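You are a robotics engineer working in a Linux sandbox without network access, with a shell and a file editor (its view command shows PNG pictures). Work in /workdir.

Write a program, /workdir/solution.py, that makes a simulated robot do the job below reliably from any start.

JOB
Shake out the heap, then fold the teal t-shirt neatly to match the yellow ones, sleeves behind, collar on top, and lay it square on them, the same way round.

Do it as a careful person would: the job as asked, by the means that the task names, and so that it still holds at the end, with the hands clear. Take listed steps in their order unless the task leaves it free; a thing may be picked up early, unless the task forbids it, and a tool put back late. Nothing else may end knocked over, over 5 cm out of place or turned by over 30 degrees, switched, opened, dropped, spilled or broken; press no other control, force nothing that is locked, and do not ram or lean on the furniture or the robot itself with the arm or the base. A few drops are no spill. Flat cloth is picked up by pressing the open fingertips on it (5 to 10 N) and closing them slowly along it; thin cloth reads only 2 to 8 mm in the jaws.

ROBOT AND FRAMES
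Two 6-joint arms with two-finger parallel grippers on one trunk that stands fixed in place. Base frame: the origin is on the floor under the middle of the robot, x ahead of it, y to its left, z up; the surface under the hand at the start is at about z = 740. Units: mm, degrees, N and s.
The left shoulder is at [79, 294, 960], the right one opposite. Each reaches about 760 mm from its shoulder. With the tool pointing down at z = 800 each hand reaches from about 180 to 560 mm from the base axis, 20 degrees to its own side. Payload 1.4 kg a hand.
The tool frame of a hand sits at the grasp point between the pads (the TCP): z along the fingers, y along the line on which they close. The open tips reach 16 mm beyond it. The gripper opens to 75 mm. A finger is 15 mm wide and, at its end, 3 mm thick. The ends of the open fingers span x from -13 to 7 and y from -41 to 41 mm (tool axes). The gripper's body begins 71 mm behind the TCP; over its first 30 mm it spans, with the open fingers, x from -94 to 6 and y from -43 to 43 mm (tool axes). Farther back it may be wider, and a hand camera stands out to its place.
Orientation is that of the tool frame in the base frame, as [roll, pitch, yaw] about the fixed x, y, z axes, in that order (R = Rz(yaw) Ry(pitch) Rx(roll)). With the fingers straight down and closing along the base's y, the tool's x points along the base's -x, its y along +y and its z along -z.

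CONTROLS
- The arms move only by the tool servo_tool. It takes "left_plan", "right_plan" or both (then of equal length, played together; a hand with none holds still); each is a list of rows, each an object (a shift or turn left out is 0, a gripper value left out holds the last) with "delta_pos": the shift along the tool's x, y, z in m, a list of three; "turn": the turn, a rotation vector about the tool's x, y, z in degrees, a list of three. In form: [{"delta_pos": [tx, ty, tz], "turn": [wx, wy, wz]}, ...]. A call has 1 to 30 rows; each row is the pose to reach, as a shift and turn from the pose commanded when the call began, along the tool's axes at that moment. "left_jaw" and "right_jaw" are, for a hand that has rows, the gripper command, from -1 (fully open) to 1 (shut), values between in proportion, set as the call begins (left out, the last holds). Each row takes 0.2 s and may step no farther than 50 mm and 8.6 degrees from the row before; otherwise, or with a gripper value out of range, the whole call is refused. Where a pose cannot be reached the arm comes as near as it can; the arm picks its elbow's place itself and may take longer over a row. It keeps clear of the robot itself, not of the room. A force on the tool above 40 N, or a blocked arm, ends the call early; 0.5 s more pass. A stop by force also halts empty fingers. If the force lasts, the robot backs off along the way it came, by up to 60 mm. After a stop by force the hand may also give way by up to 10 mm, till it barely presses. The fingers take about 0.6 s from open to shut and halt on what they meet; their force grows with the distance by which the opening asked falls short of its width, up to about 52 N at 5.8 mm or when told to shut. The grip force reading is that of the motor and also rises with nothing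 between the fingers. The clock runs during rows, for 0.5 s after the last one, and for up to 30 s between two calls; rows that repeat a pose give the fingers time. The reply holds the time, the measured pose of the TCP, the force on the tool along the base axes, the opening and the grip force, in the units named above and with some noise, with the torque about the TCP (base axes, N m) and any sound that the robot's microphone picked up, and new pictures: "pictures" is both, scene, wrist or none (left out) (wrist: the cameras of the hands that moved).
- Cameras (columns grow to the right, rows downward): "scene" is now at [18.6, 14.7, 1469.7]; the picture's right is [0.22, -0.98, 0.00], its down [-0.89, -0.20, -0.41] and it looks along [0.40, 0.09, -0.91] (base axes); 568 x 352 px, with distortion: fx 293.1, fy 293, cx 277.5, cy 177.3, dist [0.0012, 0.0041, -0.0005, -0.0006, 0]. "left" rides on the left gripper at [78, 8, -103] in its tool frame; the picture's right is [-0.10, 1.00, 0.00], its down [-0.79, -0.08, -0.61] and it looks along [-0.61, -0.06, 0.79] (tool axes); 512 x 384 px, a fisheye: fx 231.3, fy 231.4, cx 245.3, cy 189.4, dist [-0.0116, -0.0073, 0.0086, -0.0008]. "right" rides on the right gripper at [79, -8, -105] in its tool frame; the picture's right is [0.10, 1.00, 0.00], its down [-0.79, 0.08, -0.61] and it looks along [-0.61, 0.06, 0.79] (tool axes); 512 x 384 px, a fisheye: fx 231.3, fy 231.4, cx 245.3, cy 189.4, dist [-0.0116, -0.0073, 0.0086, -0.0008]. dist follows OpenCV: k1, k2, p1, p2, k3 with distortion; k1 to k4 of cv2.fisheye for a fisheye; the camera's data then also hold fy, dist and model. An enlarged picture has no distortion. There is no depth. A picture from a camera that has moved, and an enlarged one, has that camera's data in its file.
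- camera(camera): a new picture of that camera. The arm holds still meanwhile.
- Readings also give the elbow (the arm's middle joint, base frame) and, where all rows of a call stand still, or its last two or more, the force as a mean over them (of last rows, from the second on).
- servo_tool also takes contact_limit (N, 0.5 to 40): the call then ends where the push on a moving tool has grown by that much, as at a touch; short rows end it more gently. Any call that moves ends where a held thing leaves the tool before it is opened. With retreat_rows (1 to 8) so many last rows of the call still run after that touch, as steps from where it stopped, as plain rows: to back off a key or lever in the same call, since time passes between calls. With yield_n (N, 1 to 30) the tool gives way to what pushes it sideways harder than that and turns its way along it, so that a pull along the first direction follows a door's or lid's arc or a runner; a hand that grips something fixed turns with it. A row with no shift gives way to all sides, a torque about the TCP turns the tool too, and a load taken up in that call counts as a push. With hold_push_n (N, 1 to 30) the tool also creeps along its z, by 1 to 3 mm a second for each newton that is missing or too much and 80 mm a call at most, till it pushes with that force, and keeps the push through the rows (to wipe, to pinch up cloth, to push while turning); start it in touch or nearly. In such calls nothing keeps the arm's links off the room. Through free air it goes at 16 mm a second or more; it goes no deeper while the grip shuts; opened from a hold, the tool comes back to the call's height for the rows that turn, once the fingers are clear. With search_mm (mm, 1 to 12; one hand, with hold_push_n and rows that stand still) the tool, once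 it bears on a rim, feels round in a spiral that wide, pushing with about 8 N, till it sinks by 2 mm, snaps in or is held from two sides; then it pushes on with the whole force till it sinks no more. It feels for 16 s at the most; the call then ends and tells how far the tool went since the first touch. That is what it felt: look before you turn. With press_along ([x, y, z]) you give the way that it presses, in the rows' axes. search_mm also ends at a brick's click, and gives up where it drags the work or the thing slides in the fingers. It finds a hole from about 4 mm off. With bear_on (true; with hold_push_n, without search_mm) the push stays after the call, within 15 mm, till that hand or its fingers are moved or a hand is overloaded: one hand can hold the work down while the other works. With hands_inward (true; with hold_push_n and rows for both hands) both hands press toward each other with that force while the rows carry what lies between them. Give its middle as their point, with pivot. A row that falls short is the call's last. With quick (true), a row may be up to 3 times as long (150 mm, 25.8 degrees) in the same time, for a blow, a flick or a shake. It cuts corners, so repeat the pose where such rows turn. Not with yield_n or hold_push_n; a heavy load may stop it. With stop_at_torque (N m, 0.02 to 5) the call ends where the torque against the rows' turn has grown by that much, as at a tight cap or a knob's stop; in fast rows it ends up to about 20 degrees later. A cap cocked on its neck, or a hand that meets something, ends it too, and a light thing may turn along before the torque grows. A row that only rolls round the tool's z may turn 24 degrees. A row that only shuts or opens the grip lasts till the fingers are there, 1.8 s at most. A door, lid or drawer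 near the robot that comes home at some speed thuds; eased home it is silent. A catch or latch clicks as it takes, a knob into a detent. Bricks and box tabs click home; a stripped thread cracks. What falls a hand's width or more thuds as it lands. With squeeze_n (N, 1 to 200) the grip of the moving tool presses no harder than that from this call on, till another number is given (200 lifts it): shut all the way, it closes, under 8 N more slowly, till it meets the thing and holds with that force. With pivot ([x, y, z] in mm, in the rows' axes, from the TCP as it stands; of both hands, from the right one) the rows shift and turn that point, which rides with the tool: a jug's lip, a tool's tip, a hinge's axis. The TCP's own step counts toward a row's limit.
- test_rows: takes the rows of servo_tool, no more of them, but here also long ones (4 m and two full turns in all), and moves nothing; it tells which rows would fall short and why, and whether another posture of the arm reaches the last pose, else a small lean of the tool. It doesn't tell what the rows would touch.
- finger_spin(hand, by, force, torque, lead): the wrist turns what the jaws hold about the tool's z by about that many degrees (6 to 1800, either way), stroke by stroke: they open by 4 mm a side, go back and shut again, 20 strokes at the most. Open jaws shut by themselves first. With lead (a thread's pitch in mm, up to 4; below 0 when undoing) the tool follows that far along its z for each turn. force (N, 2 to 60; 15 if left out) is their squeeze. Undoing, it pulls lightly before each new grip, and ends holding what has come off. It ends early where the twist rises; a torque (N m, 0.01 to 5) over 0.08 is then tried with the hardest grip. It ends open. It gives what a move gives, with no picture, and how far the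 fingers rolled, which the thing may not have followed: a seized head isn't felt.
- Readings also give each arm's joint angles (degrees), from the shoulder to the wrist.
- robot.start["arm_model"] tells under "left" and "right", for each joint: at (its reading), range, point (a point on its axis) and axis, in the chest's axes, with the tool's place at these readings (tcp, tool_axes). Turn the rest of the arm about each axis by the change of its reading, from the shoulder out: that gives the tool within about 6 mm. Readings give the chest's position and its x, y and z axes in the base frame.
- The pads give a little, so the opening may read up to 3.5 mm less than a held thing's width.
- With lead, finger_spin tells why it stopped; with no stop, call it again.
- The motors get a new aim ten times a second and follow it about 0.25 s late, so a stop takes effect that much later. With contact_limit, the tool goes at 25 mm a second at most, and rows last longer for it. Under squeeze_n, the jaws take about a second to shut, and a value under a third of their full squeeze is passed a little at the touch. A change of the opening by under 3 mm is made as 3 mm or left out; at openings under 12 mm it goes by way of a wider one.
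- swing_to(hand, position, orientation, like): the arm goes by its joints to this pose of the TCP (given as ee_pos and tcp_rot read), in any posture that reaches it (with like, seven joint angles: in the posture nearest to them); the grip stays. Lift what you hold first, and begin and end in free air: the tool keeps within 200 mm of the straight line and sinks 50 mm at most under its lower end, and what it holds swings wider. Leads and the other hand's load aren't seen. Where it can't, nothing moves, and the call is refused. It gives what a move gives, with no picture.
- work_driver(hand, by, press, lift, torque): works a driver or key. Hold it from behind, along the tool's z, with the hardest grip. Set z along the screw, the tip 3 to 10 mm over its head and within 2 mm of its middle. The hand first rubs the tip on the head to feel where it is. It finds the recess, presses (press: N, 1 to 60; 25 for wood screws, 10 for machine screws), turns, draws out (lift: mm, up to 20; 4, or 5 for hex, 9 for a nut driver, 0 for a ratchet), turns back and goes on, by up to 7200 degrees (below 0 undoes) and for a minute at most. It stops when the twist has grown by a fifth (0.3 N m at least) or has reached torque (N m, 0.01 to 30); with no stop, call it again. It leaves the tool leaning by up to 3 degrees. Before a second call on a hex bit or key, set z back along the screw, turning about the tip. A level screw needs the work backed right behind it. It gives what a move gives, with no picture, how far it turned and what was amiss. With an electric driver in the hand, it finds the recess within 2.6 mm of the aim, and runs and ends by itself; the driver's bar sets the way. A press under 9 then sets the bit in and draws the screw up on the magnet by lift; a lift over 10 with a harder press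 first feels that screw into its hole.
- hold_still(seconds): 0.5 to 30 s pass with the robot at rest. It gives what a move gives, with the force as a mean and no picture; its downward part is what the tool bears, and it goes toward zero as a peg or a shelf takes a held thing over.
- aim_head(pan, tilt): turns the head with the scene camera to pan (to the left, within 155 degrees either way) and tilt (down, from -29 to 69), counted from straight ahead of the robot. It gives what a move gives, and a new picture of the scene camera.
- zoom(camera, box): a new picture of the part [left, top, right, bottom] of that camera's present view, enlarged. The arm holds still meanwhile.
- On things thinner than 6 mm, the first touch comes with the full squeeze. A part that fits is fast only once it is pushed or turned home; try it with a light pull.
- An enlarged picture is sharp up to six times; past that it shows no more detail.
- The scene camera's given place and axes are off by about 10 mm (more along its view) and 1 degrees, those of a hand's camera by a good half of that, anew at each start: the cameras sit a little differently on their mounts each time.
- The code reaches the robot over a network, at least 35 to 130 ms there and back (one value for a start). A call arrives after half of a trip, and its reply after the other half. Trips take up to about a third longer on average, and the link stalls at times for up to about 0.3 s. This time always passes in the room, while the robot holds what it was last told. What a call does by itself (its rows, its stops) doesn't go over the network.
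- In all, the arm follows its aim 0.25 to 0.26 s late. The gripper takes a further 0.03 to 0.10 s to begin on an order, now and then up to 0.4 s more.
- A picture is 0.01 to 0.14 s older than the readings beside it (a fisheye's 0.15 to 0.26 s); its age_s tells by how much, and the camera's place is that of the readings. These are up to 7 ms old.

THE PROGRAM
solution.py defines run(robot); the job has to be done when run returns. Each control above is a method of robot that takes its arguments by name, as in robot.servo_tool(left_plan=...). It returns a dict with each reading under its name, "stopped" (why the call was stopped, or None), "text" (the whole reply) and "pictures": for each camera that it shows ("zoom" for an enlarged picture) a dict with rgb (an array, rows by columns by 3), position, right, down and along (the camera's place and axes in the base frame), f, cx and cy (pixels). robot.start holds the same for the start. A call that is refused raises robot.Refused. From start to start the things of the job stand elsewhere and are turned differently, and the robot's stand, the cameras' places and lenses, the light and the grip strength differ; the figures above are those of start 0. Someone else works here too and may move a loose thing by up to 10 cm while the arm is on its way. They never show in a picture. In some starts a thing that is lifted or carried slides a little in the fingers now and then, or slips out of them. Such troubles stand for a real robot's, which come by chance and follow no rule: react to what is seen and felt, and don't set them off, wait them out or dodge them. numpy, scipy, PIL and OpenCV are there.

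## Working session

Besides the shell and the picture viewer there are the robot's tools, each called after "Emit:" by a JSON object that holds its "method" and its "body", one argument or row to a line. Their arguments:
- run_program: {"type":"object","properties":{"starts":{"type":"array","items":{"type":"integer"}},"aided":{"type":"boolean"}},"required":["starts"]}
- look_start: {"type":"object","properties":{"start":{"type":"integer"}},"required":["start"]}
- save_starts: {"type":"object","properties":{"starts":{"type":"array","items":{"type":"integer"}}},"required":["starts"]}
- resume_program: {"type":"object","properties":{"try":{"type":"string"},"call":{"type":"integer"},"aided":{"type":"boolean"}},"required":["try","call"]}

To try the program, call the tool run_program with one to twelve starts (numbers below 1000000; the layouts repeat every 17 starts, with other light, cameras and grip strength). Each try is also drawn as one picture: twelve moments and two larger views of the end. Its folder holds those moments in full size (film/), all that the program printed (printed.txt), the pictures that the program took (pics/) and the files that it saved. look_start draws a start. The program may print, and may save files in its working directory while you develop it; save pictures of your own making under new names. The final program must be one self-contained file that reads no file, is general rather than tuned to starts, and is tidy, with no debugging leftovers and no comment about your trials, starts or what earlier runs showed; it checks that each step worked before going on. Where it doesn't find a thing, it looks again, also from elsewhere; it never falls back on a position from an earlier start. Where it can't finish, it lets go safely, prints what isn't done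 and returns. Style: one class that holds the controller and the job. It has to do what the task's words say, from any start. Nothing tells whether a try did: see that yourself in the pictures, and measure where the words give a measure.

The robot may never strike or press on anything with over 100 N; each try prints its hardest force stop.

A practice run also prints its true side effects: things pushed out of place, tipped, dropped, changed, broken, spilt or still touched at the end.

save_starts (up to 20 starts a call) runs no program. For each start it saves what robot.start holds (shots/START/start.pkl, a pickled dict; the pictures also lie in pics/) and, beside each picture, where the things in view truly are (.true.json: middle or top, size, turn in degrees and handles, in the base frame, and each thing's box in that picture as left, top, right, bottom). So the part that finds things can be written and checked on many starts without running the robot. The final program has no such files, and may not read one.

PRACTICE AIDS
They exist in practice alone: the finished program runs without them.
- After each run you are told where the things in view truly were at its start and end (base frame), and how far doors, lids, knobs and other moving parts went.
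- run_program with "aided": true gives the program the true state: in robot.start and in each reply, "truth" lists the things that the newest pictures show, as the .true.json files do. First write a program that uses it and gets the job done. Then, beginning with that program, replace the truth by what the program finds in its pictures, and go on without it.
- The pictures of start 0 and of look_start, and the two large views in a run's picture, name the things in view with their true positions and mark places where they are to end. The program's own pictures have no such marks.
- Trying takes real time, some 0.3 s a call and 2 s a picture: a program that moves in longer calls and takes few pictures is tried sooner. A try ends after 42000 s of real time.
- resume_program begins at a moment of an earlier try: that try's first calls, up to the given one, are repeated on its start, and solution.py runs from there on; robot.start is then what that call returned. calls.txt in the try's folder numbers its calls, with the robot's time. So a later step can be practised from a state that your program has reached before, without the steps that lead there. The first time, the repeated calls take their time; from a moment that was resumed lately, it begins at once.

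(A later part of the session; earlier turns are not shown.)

```bash
cd /workdir/f; cat c_see.py
```

```text
    # ------------------------------------------------------------------ seeing

    def calibrate_head(self):
        """Find how the head camera sits on its mount from the edges of the robot's own base plate."""
        corners = np.array([[PLATE_FRONT, -PLATE_HALF, PLATE_TOP], [PLATE_FRONT, PLATE_HALF, PLATE_TOP],
                            [PLATE_BACK, PLATE_HALF, PLATE_TOP], [PLATE_BACK, -PLATE_HALF, PLATE_TOP]])
        sides = [(corners[i], corners[(i + 1) % 4], n) for i, n in enumerate((90, 40, 90, 40))]
        rim = np.vstack([np.linspace(a, b, n + 2)[1:-1] for a, b, n in sides])
        forward = np.vstack([np.tile((b - a) / length_of(b - a), (n, 1)) for a, b, n in sides])

        def edge_points(view, reach):
            pixels = project(view, rim)
            along = project(view, rim + forward) - pixels
            normal = along[:, ::-1] * [-1, 1] / length_of(along)[:, None]
            offsets = np.arange(-reach - 3, reach + 3.1, 0.25)
            probe = (pixels[:, None] + normal[:, None] * offsets[:, None]).astype(np.float32)
            green = cv2.GaussianBlur(view["rgb"][..., 1].astype(np.float32), (0, 0), 0.7)
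            line = cv2.remap(green, probe[..., 0], probe[..., 1], cv2.INTER_CUBIC, borderMode=cv2.BORDER_REPLICATE)
            rise = (line[:, 16:-8] - line[:, 8:-16]) * (line[:, 24:] > 1.5 * line[:, :-24] + 10)
            best = rise.argmax(1)
            found = pixels + normal * offsets[12 + best][:, None]
            good = (rise.max(1) > 12) & (best > 0) & (best < rise.shape[1] - 1)
            good &= ((found > 5) & (found < np.array(green.shape[::-1]) - 6)).all(1)
            return view, rim[good], found[good], normal[good]

        def misfit(mount, seen):
            gaps = [((project(mounted(view, mount), points) - found) * normal).sum(1)
                    for view, points, found, normal in seen]
            return np.concatenate(gaps + [0.3 * mount / [1, 1, 1, 10, 10, 15]])

        pictures = []
        for glances in (((-35, 64), (45, 64), (8, 69)), ((-60, 69), (70, 69), (0, 69))):
            for pan, tilt in glances:
                self.reply = self.robot.aim_head(pan=pan, tilt=tilt)
                pictures.append(self.reply["pictures"]["scene"])
            mount = np.zeros(6)
            for reach in (26, 12, 5, 2):
                seen = [edge_points(mounted(picture, mount), reach) for picture in pictures]
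                fit = least_squares(misfit, mount, args=(seen,), loss="cauchy", f_scale=reach / 6,
                                    x_scale=[1, 1, 1, 10, 10, 10])
                mount = fit.x
            if (np.abs(fit.fun) < 0.7).sum() >= 120:
                self.mounts["scene"], self.head = mount, mounted(pictures[-1], mount)
                return
        raise RuntimeError("the base plate was not seen well enough to calibrate the head camera")

    def calibrate_hand(self, hand):
        """Find how a hand's camera sits on its mount from where it sees the open fingertips."""
        picture, (tip, rot) = self.robot.camera(camera=hand)["pictures"][hand], self.measured(hand)
        half = self.reply[hand + "_width"] / 2 + 1.5
        corners = np.array([tip + rot @ [10.0, side * half, -1.0] for side in (-1, 1)])
        shade = np.log(picture["rgb"].max(-1).astype(np.float32) + 10)
        found = []
        for side, (u, v) in zip((-1, 1), project(mounted(picture, np.zeros(6)), corners).astype(int)):
            wedge = np.array([[-2, 0], [2, 0], [15, 18], [-4.5, 18]]) * [side, 1] + [16, 8]
            pattern = cv2.fillPoly(np.ones((25 * 4, 33 * 4), np.float32), [np.int32(wedge * 4 + 2)], 0)
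            pattern = cv2.GaussianBlur(cv2.resize(pattern, (33, 25), interpolation=cv2.INTER_AREA), (0, 0), 0.7)
            score = cv2.matchTemplate(shade[v - 45:v + 55, u - 50:u + 50], pattern, cv2.TM_CCOEFF_NORMED)
            if score.max() < 0.7:
                return
            peak = np.maximum(score - score.max() + 0.02, 0)
            found.append(np.array(ndimage.center_of_mass(peak))[::-1] + [u - 50 + 16, v - 45 + 8])

        def misfit(mount):
            gaps = project(mounted(picture, mount), corners) - found
            return np.r_[gaps.ravel(), 0.5 * mount / [0.6, 0.6, 0.6, 6, 6, 6]]

        fit = least_squares(misfit, np.zeros(6))
        if fit.cost < 4:
            self.mounts[hand] = fit.x

    def find_table(self):
        """The table's far, right and near edges, as offsets along its own axes."""
        depths, sides = np.arange(60.0, 860, 2), np.arange(-520.0, 560, 2)

        def slopes(angle):
            flat = np.stack(np.meshgrid(depths, sides, indexing="ij"), -1) @ axes_of(angle).T
            colour = sample(self.head, at(flat, 0)).astype(np.float32) + 1
            bare = (colour.min(-1) > 0.62 * colour.max(-1)) & (colour.max(-1) > 40) & (flat[..., 0] > 195)
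            bare = cv2.erode(bare.astype(np.uint8), np.ones((9, 9), np.uint8))
            gray = cv2.GaussianBlur(np.log(colour[..., 0]), (0, 0), 1.0)
            return bare, [np.clip(slope, -0.015, 0.015) * bare for slope in np.gradient(gray)]

        def far_edge(angle):
            darker = -slopes(angle)[1][0][:, sides > -200].mean(1) * (depths > 520)
            return darker.max(), angle, depths[darker.argmax()]

        angle = max(far_edge(a) for a in np.arange(-30, 31, 2.0))[1]
        _, angle, self.table_far = max(far_edge(a) for a in angle + np.arange(-1.5, 1.6, 0.5))
        self.table_axes, (bare, (deeper, leftward)) = axes_of(angle), slopes(angle)
        top = (depths > self.table_far - 380) & (depths < self.table_far - 10)
        self.table_right = sides[(leftward[top].mean(0) * (sides < 50)).argmax()]
        within = sides > self.table_right
        front = np.abs(deeper[:, within]).sum(1) / (bare[:, within].sum(1) + 60)
        front *= (depths < self.table_far - 480) & (depths > self.table_far - 540)
        self.table_near = depths[front.argmax()] if front.max() > 0.004 else self.table_far - 520

    def on_table(self):
        depth, side = np.moveaxis(MAP @ self.table_axes, -1, 0)
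        return (depth > self.table_near - 30) & (depth < self.table_far + 5) & (side > self.table_right - 60)

    def face(self, spot):
        """Turn the head to a spot on the table."""
        tilt = np.degrees(np.arctan2(self.head["eye"][2] - TABLE, length_of(spot)))
        self.reply = self.robot.aim_head(pan=round(heading(spot)), tilt=round(min(tilt + 4, 69)))
        self.head = mounted(self.reply["pictures"]["scene"], self.mounts["scene"])

    def cloth_cells(self, rgb):
        return ndimage.binary_fill_holes(largest(teal(rgb) & self.on_table()))

    def pile_cells(self, rgb):
        return ndimage.binary_fill_holes(largest(yellow(rgb) & self.on_table() & ~self.cloth_cells(rgb)))

    def search(self, name, cells_of, height, spot):
        """The cells of the map that show a thing; the head looks at the spot first, then all over the table."""
        for index, place in enumerate((spot, np.array([330.0, 520.0]), np.array([400.0, -200.0]))):
            if index:
                self.park(place)
            self.face(place)
            cells = cells_of(sample(self.head, at(MAP, height)))
            if area_of(cells) > 5000:
                return cells
        raise RuntimeError(f"the {name} is not in view")

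    def enlarge(self, points):
        """An enlarged picture from the head camera that shows these points."""
        pixels, size = project(self.head, points), np.array(self.head["rgb"].shape[1::-1])
        low, high = np.clip(pixels.min(0), 0, size - 20), np.clip(pixels.max(0), 20, size)
        reply = self.robot.zoom(camera="scene", box=[int(edge) for edge in (*low, *high)])
        return mounted(reply["pictures"]["zoom"], self.mounts["scene"])

    def hidden_cells(self, height):
        """The cells of the map that the base plate and the left arm hide from the head."""
        eye = self.head["eye"]
        over = MAP + (eye[:2] - MAP) * (PLATE_TOP - TABLE - height) / (eye[2] - TABLE - height)
        hidden = (over[..., 0] < PLATE_FRONT + 3) & (np.abs(over[..., 1]) < PLATE_HALF + 3)
        for middle, radius in zip(*self.shadows("left", *self.command["left"], height)):
            hidden |= length_of(MAP - middle) < radius
        return hidden

    def top_view(self, low, high, height):
        """The table between two corners as seen from above, on the map's grid, and which cells are hidden."""
        view = self.enlarge(at([(x, y) for x in (low[0], high[0]) for y in (low[1], high[1])], height))
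        rgb = sample(view, at(MAP, height))
        return rgb, self.hidden_cells(height) | (rgb.max(-1) == 0)

    def see_cloth(self, height=CLOTH, spot=AHEAD):
        """The teal cloth from above: its colours, its cells and the points of its visible outline."""
        rough = MAP[self.search("teal t-shirt", self.cloth_cells, height, spot)]
        if rough[:, 1].max() > 430:
            self.park(rough.mean(0))
            rough = MAP[self.search("teal t-shirt", self.cloth_cells, height, rough.mean(0))]
        rgb, hidden = self.top_view(rough.min(0) - 25, rough.max(0) + 25, height)
        cells = ndimage.binary_dilation(self.cloth_cells(rgb), np.ones((3, 3)))
        if area_of(cells & ~hidden) < 3000:
            raise RuntimeError("the teal t-shirt is hidden")
        self.rim_distance = CELL * (ndimage.distance_transform_edt(~cells) - ndimage.distance_transform_edt(cells))
        self.hidden = ndimage.binary_dilation(self.hidden_cells(height), iterations=4)
        self.bare = (self.rim_distance > 12) & self.on_table() & ~self.hidden
        return rgb, cells, rim_of(cells, hidden | (MAP @ self.table_axes[:, 1] < self.table_right + 10))

    @staticmethod
    def find_print(rgb, cells):
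        """The pose of the shirt's chest by its print, and the marks that were seen (pattern, base); or None."""
        inner = ndimage.binary_erosion(cells, iterations=3)
        moon = largest(yellow(rgb) & inner)
        if area_of(moon) < 0.5 * MOON_AREA:
            return None
        red = rgb[..., 0].astype(float)
        white = (red > 2.2 * np.median(red[inner]) + 15) & inner & ~ndimage.binary_dilation(moon, iterations=2)
        labels, count = ndimage.label(white)
        stars = np.array([MAP[labels == i].mean(0) for i in range(1, count + 1) if 45 < area_of(labels == i) < 450])
        centre, marks = MAP[moon].mean(0), None
        for star in stars:
            angle = heading(star - centre) - heading(PRINT[1] - PRINT[0])
            gaps = length_of((centre + (PRINT[1:] - PRINT[0]) @ axes_of(angle).T)[:, None] - stars)
            seen = gaps.min(1) < 14
            if seen[0] and seen.sum() > (1 if marks is None else len(marks[0]) - 1):
                marks = PRINT[np.r_[True, seen]], np.vstack([centre, stars[gaps.argmin(1)[seen]]])
        if marks is None:
            return None
        own, found = ((points - points.mean(0)) @ [1, 1j] for points in marks)
        angle = np.angle(np.vdot(own, found), deg=True)
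        return np.r_[marks[1].mean(0) + axes_of(angle) @ (MIDDLE - marks[0].mean(0)), angle, 0, 0], marks

    def match_outline(self):
        """The pose in which the most of the pattern's outline runs along the cloth's."""
        def features(distance):
            near = np.exp(-((distance / 12) ** 2)) / (4 * CELL)
            return np.dstack([*(near * slope for slope in np.gradient(distance)), 0.35 * (distance < 0)])

        cloth = np.pad(features(self.rim_distance[::4, ::4]), ((52, 52), (52, 52), (0, 0))).astype(np.float32)
        grid = np.stack(np.meshgrid(*[np.arange(-52, 53) * 4 * CELL] * 2, indexing="ij"), -1)
        matches = []
        for angle in range(-180, 180, 5):
            distance = outside(PATTERN, grid.reshape(-1, 2) @ axes_of(angle) + MIDDLE).reshape(grid.shape[:2])
            score = cv2.matchTemplate(cloth, features(distance).astype(np.float32), cv2.TM_CCORR)
            matches.append((score.max(), *MAP[::4, ::4].reshape(-1, 2)[score.argmax()], angle, 0, 0))
        return np.array(max(matches)[1:])

    @staticmethod
    def fit_shirt(rim, pose, marks=None, halved=False):
        """Fit the pattern to the outline and to the marks of the print.

        Returns the pose, how far each point of the outline lies outside the pattern and, for a
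        halved shirt, the crease's u at the right and the left edge of the chest.
        """
        own, found = np.zeros((2, 0, 2)) if marks is None else marks
        start = np.r_[pose, [np.percentile(to_pattern(pose, rim)[:, 0], 10)] * (2 if halved else 0)]

        def gaps(values):
            points = to_pattern(values[:5], rim)
            beyond = outside(PATTERN, points)
            if halved:
                crease = values[5] + (values[6] - values[5]) * (points[:, 1] / PILE_HALF[1] + 1) / 2
                beyond = np.maximum(beyond, crease - points[:, 0])
            return beyond

        def misfit(values, scale):
            return np.r_[np.arctan(gaps(values) / scale) * (40 / len(rim)) ** 0.5, values[3:5] / 2.5,
                         (to_base(values[:5], own) - found).ravel() / 2.5, (values[5:] - start[5:]) / 100]

        values = start
        for scale in (12.0, 4.0):
            values = least_squares(misfit, values, args=(scale,)).x
        return values[:5], gaps(values), values[5:]

    def locate(self, hand):
        """How the fingertips truly lie against their reading: a shift and a turn, or None if it can't be told.

        The cloth's outline in the hand's picture is matched to the head camera's last map of it.
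        """
        view, tip = mounted(self.reply["pictures"][hand], self.mounts[hand]), self.measured(hand)[0]
        cloth = ndimage.binary_fill_holes(ndimage.binary_opening(teal(view["rgb"]), np.ones((5, 5))))
        red = cv2.GaussianBlur(view["rgb"][..., 0].astype(np.float32), (0, 0), 0.8)
        rows, columns = (index[::3] for index in np.nonzero(cloth & ~ndimage.binary_erosion(cloth)))
        if len(rows) < 40:
            return None
        slopes = np.gradient(cv2.GaussianBlur(cloth.astype(np.float32), (0, 0), 2))
        inward = np.stack([slope[rows, columns] for slope in slopes[::-1]], 1)
        inward /= length_of(inward)[:, None] + 1e-6
        pixels, offsets = np.c_[columns, rows], np.arange(-3, 6.1, 0.5)
        probe = (pixels[:, None] - inward[:, None] * offsets[:, None]).astype(np.float32)
        line = cv2.remap(red, probe[..., 0], probe[..., 1], cv2.INTER_LINEAR)
        rise = np.maximum(np.gradient(line, axis=1), 0) ** 2 + 1e-6
        pixels = pixels - inward * ((rise * offsets).sum(1) / rise.sum(1))[:, None]
        rays = fisheye_rays(view, pixels[line[:, -1] > 1.5 * line[:, 0] + 25])
        rays = rays[rays[:, 2] < -0.25]
        if len(rays) < 40:
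            return None

        def gaps(error):
            turn = Rotation.from_rotvec(error[3:], degrees=True)
            eye, seen = tip + error[:3] + turn.apply(view["eye"] - tip), turn.apply(rays)
            reach = (TABLE + CLOTH - eye[2]) / np.minimum(seen[:, 2], -0.05)
            return read_map(self.rim_distance, eye[:2] + seen[:, :2] * reach[:, None]) / (1 + (reach / 300) ** 2)

        def misfit(error, scale):
            return np.r_[np.arctan(gaps(error) / scale) * (30 / len(rays)) ** 0.5, error / [7, 7, 4, 2.5, 2.5, 3]]

        error = np.zeros(6)
        for scale in (8.0, 3.0, 1.5):
            error = least_squares(misfit, error, args=(scale,), x_scale=[3, 3, 3, 1, 1, 1]).x
        return error if (np.abs(gaps(error)) < 2.5).mean() > 0.4 and length_of(error[:3]) < 30 else None
```

```bash
cd /workdir/f; cat d_cloth.py
```

```text
    # ------------------------------------------------------------------ handling cloth

    def take_aim(self, hand, goal, seen):
        """From just above a goal: that goal as the arm will read it, with the fingertips level.

        seen is the hand's error as its camera shows it, or None; the joints' offsets are learnt from it.
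        """
        (tip, rot), model = goal, error_model(hand, *self.measured(hand))
        if seen is None:
            seen = model @ self.offsets[hand]
        else:
            trust = 1 / np.array([3, 3, 3, 0.7, 0.7, 0.7])
            rows = np.vstack([model * trust[:, None], np.diag(1 / JOINT_PLAY)])
            self.offsets[hand] = np.linalg.lstsq(rows, np.r_[seen * trust, np.zeros(6)], rcond=None)[0]
        slope = Rotation.from_rotvec(seen[3:], degrees=True).apply(self.measured(hand)[1][:, 1])[2]
        turn = np.cross(rot[:, 1], UP) * np.clip(rot[2, 1] - slope, -0.07, 0.07)
        level = Rotation.from_rotvec(turn).as_matrix() @ rot
        return tip - seen[:3], level if posture(hand, tip, level[None])[0][0] > 1 else rot

    def press(self, depths, force):
        """Lower the hands by these depths and bear down, in stages; a hand that meets firm resistance goes no farther."""
        starts = dict(self.command)
        for share in (0.5, 0.75, 1):
            routes = {}
            for hand, depth in depths.items():
                if length_of(self.reply[hand + "_ft_force"]) < force + 13:
                    (tip, rot), (shift, turn) = starts[hand], self.give(hand, share * force)
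                    routes[hand] = [(tip - share * depth * UP + shift, turn @ rot)]
            if routes:
                self.move(routes, step=10)

    def pinch(self, aims, opening, enough, inward):
        """Press the open fingertips on the cloth and close them along it.

        A hand that doesn't get enough cloth tries again, harder and so much farther inward.
        """
        middle = MAP[self.rim_distance < 0].mean(0)
        for force, least in ((9, enough), (12, THIN), (15, THIN)):
            for rise in (10.0, 2.0):
                routes = {hand: [(tip + rise * UP + (self.command[hand][0] - self.measured(hand)[0]) * [1, 1, 0], rot)]
                          for hand, (tip, rot) in aims.items()}
                self.move(routes, step=25, opening=opening)
            self.press({hand: np.clip(self.measured(hand)[0][2] - self.command[hand][0][2], 0, 20) for hand in aims}, force)
            self.holding.update(aims)
            self.jaws(aims, 0)
            sunk = {hand: max(tip[2] - self.measured(hand)[0][2], 0) for hand, (tip, _) in aims.items()}
            self.move({hand: [(tip + 2 * UP, rot)] for hand, (tip, rot) in aims.items()}, step=25)
            aims = {hand: (tip + np.r_[inward * unit(heading(middle - tip[:2])), -sunk[hand]], rot)
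                    for hand, (tip, rot) in aims.items() if not self.holds(hand, least)}
            if not aims:
                return
            opening += 8
            self.move({hand: [(tip + 25 * UP, rot)] for hand, (tip, rot) in aims.items()}, opening=opening)
        raise RuntimeError("the fingers closed on nothing")

    def pick_up(self, poses, folded=False):
        """Follow a plan's approach and pinch the cloth where it ends; returns the rest of the plan.

        The rounded rim of folded or heaped cloth doesn't tell where the hands are.
        """
        opening, enough, inward = (60, 3.0, 0) if folded else (30, 1.85, 12)
        self.lifts += 1
        self.move({hand: route[:3] for hand, route in poses.items()}, opening=opening, rest=2, pictures="both")
        self.head = mounted(self.reply["pictures"]["scene"], self.mounts["scene"])
        if area_of(largest(teal(sample(self.head, at(MAP, CLOTH))) & self.bare)) > 2500:
            raise RuntimeError("the t-shirt was moved while the hands were on their way")
        flat = not folded and self.stack is None and area_of(self.rim_distance < 0) > 0.19 * AREA
        self.pinch({hand: self.take_aim(hand, route[3], self.locate(hand) if flat else None)
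                    for hand, route in poses.items()}, opening, enough, inward)
        self.stack = None
        return part(poses, 4, None)

    def check_hold(self):
        if not all(self.holds(hand) for hand in self.holding):
            raise RuntimeError("the cloth slipped out of the fingers")

    def carry(self, poses):
        self.move({hand: self.as_read(hand, route) for hand, route in poses.items()}, step=30)
        self.check_hold()

    def shake(self, stroke):
        held, drops = {hand: self.command[hand] for hand in self.holding}, (stroke, 0) * 3 + (0,)
        self.play({hand: [(tip - drop * UP, rot) for drop in drops] for hand, (tip, rot) in held.items()}, quick=True)
        self.check_hold()

    def put_down(self, poses):
        """Lead the cloth along a plan, let go of it and follow the plan's retreat."""
        self.carry(part(poses, 0, -3))
        self.jaws(poses, 35)
        self.holding.clear()
        self.let_go_at = np.mean([self.command[hand][0][:2] for hand in poses], axis=0)
        with suppress(RuntimeError):  # parking takes over where the retreat falls short
            self.move({hand: self.as_read(hand, route[-3:-2]) + route[-2:] for hand, route in poses.items()})
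        self.park()

    @staticmethod
    def lay_path(end, course, top):
        """The places and heights through which a grip lays cloth of about this length out behind itself."""
        shares = ((1, 1.03), (0.9, 0.88), (0.62, 0.62), (0.35, 0.37), (0.12, 0.14))
        return [(end - back * top * unit(course), up * top) for back, up in shares] + [(end, 9.0)]

    # ------------------------------------------------------------------ shaking out

    def misplaced(self, points):
        """How far points of the cloth would lie off the table, under the base plate, or on or past the pile."""
        depth, side = np.moveaxis(points @ self.table_axes, -1, 0)
        along, across = np.moveaxis(to_own(self.pile, points), -1, 0)
        on_pile = np.minimum(PILE_HALF[0] + along, PILE_HALF[1] + across) + 15
        off = [self.table_near + 20 - depth, depth - self.table_far + 20, self.table_right + 35 - side]
        return np.max([*off, 195 - points[..., 0], points[..., 1] - self.home[1] - 150, on_pile], axis=0).clip(0)

    def choose_lay(self, offsets, drape, straight):
        """Where hanging cloth is best laid out: the place where the grips' middle ends, and the course to it.

        drape is the cloth's outline as it hangs (across, down), and offsets are the grips' places across.
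        """
        top, cloth = drape[:, 1].max() + 12, np.vstack([drape, (drape + drape.mean(0)) / 2])
        ends = MAP[80:390:12, 140:640:16].reshape(-1, 2)
        options = []
        for course in straight + np.arange(-30, 31, 10.0):
            points = ends[:, None] + (cloth[:, ::-1] * [-1, 1]) @ axes_of(course).T
            cost = 12 * self.misplaced(points).mean(1) + 0.1 * length_of(points.mean(1) - [410, 20])
            for hand, offset in offsets.items():
                for height in (0, top):
                    tips = ends + axes_of(course) @ [-height, offset]
                    reach = np.interp(height, [250, 420, 540, 570], [640, 570, 440, 380])
                    beyond = [length_of(tips - SHOULDER[hand][:2]) - reach, 5 * (215 - tips[:, 0]),
                              250 - length_of(tips - SHOULDER[OTHER[hand]][:2]),
                              tips @ self.table_axes[:, 0] - self.table_far + 45]
                    cost += 3 * np.max(beyond, axis=0).clip(0) + (height == 0) * self.misplaced(tips)
            options.append((cost.min() + ((course - straight) / 10) ** 2, ends[cost.argmin()], course))
        return min(options, key=lambda option: option[0])[1:]

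    def spread(self, drape, sense=1):
        """Lay the hanging cloth out on the free part of the table.

        One hand goes to its other side; two go away from the robot (sense 1) or toward it (-1).
        """
        tips = {hand: self.command[hand][0] + self.error(hand, *self.command[hand]) for hand in sorted(self.holding)}
        middle, first, both = np.mean(list(tips.values()), axis=0), min(tips), len(tips) > 1
        half, straight = length_of(tips[first] - middle), 90 * (1 - sense if both else -SIDE[first])
        end, course = self.choose_lay({hand: sense * SIDE[hand] * half for hand in tips}, drape * [sense, 1], straight)
        turn = (course - straight) * both
        path = [(place, turn, height) for place, height in self.lay_path(end, course, drape[:, 1].max() + 12)]
        path.insert(0, ((middle[:2] + path[0][0]) / 2, turn / 2, path[0][2]))
        self.lay_loosely(path, half)

    def lay_out(self):
        """Spread the cloth that hangs from one hand, or lower it in a heap while the pile is in the way."""
        if self.pile_away():
            self.lay_loosely([(self.pile[:2] - [50, 280], 0, height) for height in (540, 350, 150, 60)], 0)
        else:
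            self.spread(CONE)

    def lay_loosely(self, path, half_span):
        tracks = {hand: self.loose_track(path, SIDE[hand] * half_span) for hand in sorted(self.holding)}
        self.put_down(self.plan({hand: self.retreat(hand, track) for hand, track in tracks.items()}, apart=75)[0])

    @staticmethod
    def loose_track(path, offset):
        """A grip's track, so far to the left of a path of (middle, turn, height), with its orientation left free."""
        return [way(at(middle + offset * unit(turn + 90), height), turn + 90, tilt_play=35, roll_play=35)
                for middle, turn, height in path]

    def ground(self, seen):
        """Where cloth lies that the head sees in line with a place on the table: there, or nearer on the pile."""
        nearer = seen + (self.head["eye"][:2] - seen) * PILE_HEIGHT / (self.head["eye"][2] - TABLE)
        return at(nearer, PILE_HEIGHT) if outside(PILE, to_own(self.pile, [nearer])) < 8 else at(seen, 0)

    def plan_lift(self, grips, drape, span=0.0):
        """Plan to pinch the cloth at these places and to let it hang in front of the robot, the grips so far apart."""
        first, top = np.mean(list(grips.values()), axis=0), drape[:, 1].max() + 12
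        across = grips["left"] - grips["right"] if span else np.zeros(2)
        turn = wrap(heading(across) - 90) if span else 0
        hanging = np.array([400.0, 90.0 * np.mean([SIDE[hand] for hand in grips])])
        path = [(first + (hanging - first) * s, turn * (1 - s), height)
                for s, height in ((0, 90), (0.2, 0.5 * top), (0.6, 0.8 * top), (1, top))]
        tracks = {}
        for hand, grip in grips.items():
            tracks[hand] = self.approach(hand, [way(self.ground(grip), turn + 90, 40 if span else None, roll_play=1),
                                                *self.loose_track(path[:2], SIDE[hand] * length_of(across) / 2),
                                                *self.loose_track(path[2:], SIDE[hand] * span / 2)])
        return self.plan(tracks, apart=75)

    def lift_and_shake(self, poses):
        self.carry(self.pick_up(poses))
        self.shake(80)

    def let_go(self):
        """Open the jaws and take the hands aside; cloth that is held in the air is first laid out by one hand."""
        aloft = [hand for hand in sorted(self.holding) if self.holds(hand) and self.command[hand][0][2] > TABLE + 70]
        others, self.holding = [hand for hand in HANDS if hand not in aloft[:1]], set(aloft[:1])
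        self.jaws(others, 45)
        self.park(hands=others)
        if aloft:
            self.lay_out()

    def print_faces_robot(self):
        """Whether the head sees the print on the t-shirt that hangs between the hands."""
        left, right = (self.command[hand][0] for hand in HANDS)
        self.face((left + right)[:2] * 0.75)
        sheet = np.linspace(left, right, 150) - np.arange(0, left[2] - TABLE, 2.0)[:, None, None] * UP
        rgb = sample(self.enlarge(sheet.reshape(-1, 3)), sheet)
        cloth = ndimage.binary_closing(teal(rgb), iterations=14)
        return largest(yellow(rgb) & cloth).sum() > 100

    @staticmethod
    def corners_of(cells):
        """Places to pinch just inside the cloth's two ends, and at its corner that lies farthest from their line."""
        points = MAP[cells & (MAP[..., 0] > 195)]
        hull = cv2.convexHull(points.astype(np.float32))[:, 0]
        spans = length_of(hull[:, None] - hull)
        first, second = hull[list(np.unravel_index(spans.argmax(), spans.shape))]
        third = hull[np.abs((hull - first) @ unit(heading(second - first) + 90)).argmax()]
        return [points[length_of(points - tip) < 36].mean(0) for tip in (first, second, third)]

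    def draw_out(self, corners):
        """Hang the cloth from a corner other than the last, and lay it out at length; a sleeve or the hem trails."""
        options = []
        for corner in corners:
            for hand in HANDS:
                poses, cost = self.plan_lift({hand: corner}, CONE)
                options.append((cost + 60 * (length_of(corner - self.let_go_at) < 90) + 40 * (hand == "right"), poses))
        self.lift_and_shake(min(options, key=lambda option: option[0])[1])
        self.lay_out()

    def stretch_out(self, ends):
        """Hang the cloth taut from both ends, which leaves it with a single fold."""
        grips = dict(zip(HANDS, sorted(ends, key=lambda end: -end[1])))
        span = min(length_of(ends[0] - ends[1]) + 80, 490)
        drape = along_outline(np.array([[-span / 2 - 20, 0], [span / 2 + 20, 0], [140, 320], [-140, 320]]), 80)
        self.lift_and_shake(self.plan_lift(grips, drape, span)[0])
        self.spread(drape, -1)

    def corner_gap(self, pose, grips):
        """How far the cloth's visible outline is from the pattern's, near the worst of these points of the pattern."""
        outline = along_outline(PATTERN, 10)
        gaps = np.minimum(np.abs(read_map(self.rim_distance, to_base(pose, outline))), 35)
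        gaps *= 1 - read_map(self.hidden.astype(float), to_base(pose, outline))
        return max(gaps[length_of(outline - grip) < 65].mean() for grip in grips)

    def on_cloth(self, places):
        """The nearest places at which both fingertips come down on the cloth."""
        inner = MAP[(self.rim_distance < -16) & (MAP[..., 0] > 205)]
        return np.array([inner[length_of(inner - place).argmin()] for place in places])

    def change_hands(self, drape, span):
        """Turn the hanging shirt about: lay its held edge down end on, and take each corner with the other hand."""
        top, end = drape[:, 1].max() + 12, np.array([400.0, -25.0])
        path = [(end + [0, left], turn, share * top)
                for left, turn, share in ((35, 45, 1), (85, 90, 0.9), (135, 90, 0.73), (160, 90, 0.55))]
        self.lay_loosely(path + [(place, 90, height) for place, height in self.lay_path(end, -90, 160)], span / 2)
        self.see_cloth()
        grips = self.on_cloth(end + np.outer([span / 2, -span / 2], unit(0)))
        self.lift_and_shake(self.plan_lift(dict(zip(HANDS, grips)), drape, span)[0])

    def open_out(self, pose, face_up, nearly_open):
        """Hang the shirt from its shoulders or its hem, or else from one side, and lay it face up.

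        False if none of these edges lies free.
        """
        edges = [(SHOULDER_GRIP * [[1, 1], [1, -1]], 1), (HEM_GRIP * [[1, 1], [1, -1]], -1)]
        if not nearly_open:
            edges += [(np.array([HEM_GRIP, SHOULDER_GRIP]) * [1, side], 0) for side in (1, -1)]
        options = []
        for grips, sense in edges:
            places = self.on_cloth(to_base(pose, grips))
            gap = max(self.corner_gap(pose, grips), *length_of(places - to_base(pose, grips)) / 1.5)
            span = length_of(places[0] - places[1]) + 10
            for order in (1, -1):
                (left, right), drape = places[::order], drape_from(grips[::order])
                if gap < (35 if face_up and nearly_open else 20) and left[1] > right[1] - 60:
                    poses, cost = self.plan_lift({"left": left, "right": right}, drape, span)
                    detour = not sense or face_up and order < 0
                    if cost < 200:
                        options.append((cost + 8 * gap + 200 * detour, poses, drape, span, sense))
        if options:
            _, poses, drape, span, sense = min(options, key=lambda option: option[0])
            self.lift_and_shake(poses)
            facing = 1 if self.print_faces_robot() else -1
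            if facing == -sense:
                self.change_hands(drape, span)
            self.spread(drape, sense or facing)
        return bool(options)

    def lies_open(self, pose, leeway):
        limits = ((HEM_GRIP, 14), (WAIST_GRIP - [40, 0], 9))
        return all(self.corner_gap(pose, grip * [[1, 1], [1, -1]]) < limit + leeway for grip, limit in limits)

    def clear_pile(self):
        """Take a shirt that has to be folded anew off the pile, and the pile out of the way."""
        if self.stack is not None:
            self.return_pile()
            middle = MAP[self.see_cloth(spot=self.pile[:2])[1]].mean(0)
            self.draw_out(middle + np.array([[65, 50], [65, -50]]) @ axes_of(self.pile[2]).T)
        elif self.pile_away():
            cells = self.see_cloth()[1]
            if area_of(outside(PILE, to_own(self.pile, MAP[cells])) < -10) > 1000:
                self.draw_out(self.corners_of(cells))
        self.return_pile()

    def shake_out(self):
        """Shake the shirt out till it lies open and face up within reach; returns the plan for halving it."""
        self.clear_pile()
        openings, stretched = 0, False
        while self.lifts < MOST_LIFTS:
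            rgb, cells, rim = self.see_cloth()
            share = area_of(cells) / AREA
            if share > (0.46 if stretched else 0.66):
                found = self.find_print(rgb, cells)
                pose = self.fit_shirt(rim, *(found or [self.match_outline()]))[0]
                if found and share > 0.79 and self.lies_open(pose, 11 * openings):
                    poses, cost = self.plan_halving(pose)
                    if cost < 160:
                        return poses
                if openings < 4 and self.open_out(pose, bool(found), share > 0.73):
                    openings, stretched = openings + 1, False
                    continue
            *ends, side_corner = self.corners_of(cells)
            corners = [side_corner] if stretched else ends
            openings, stretched = 0, not stretched and length_of(ends[0] - ends[1]) > 350
            (self.stretch_out if stretched else self.draw_out)(corners)
            self.return_pile()
        raise RuntimeError("the t-shirt would not lie open")
```

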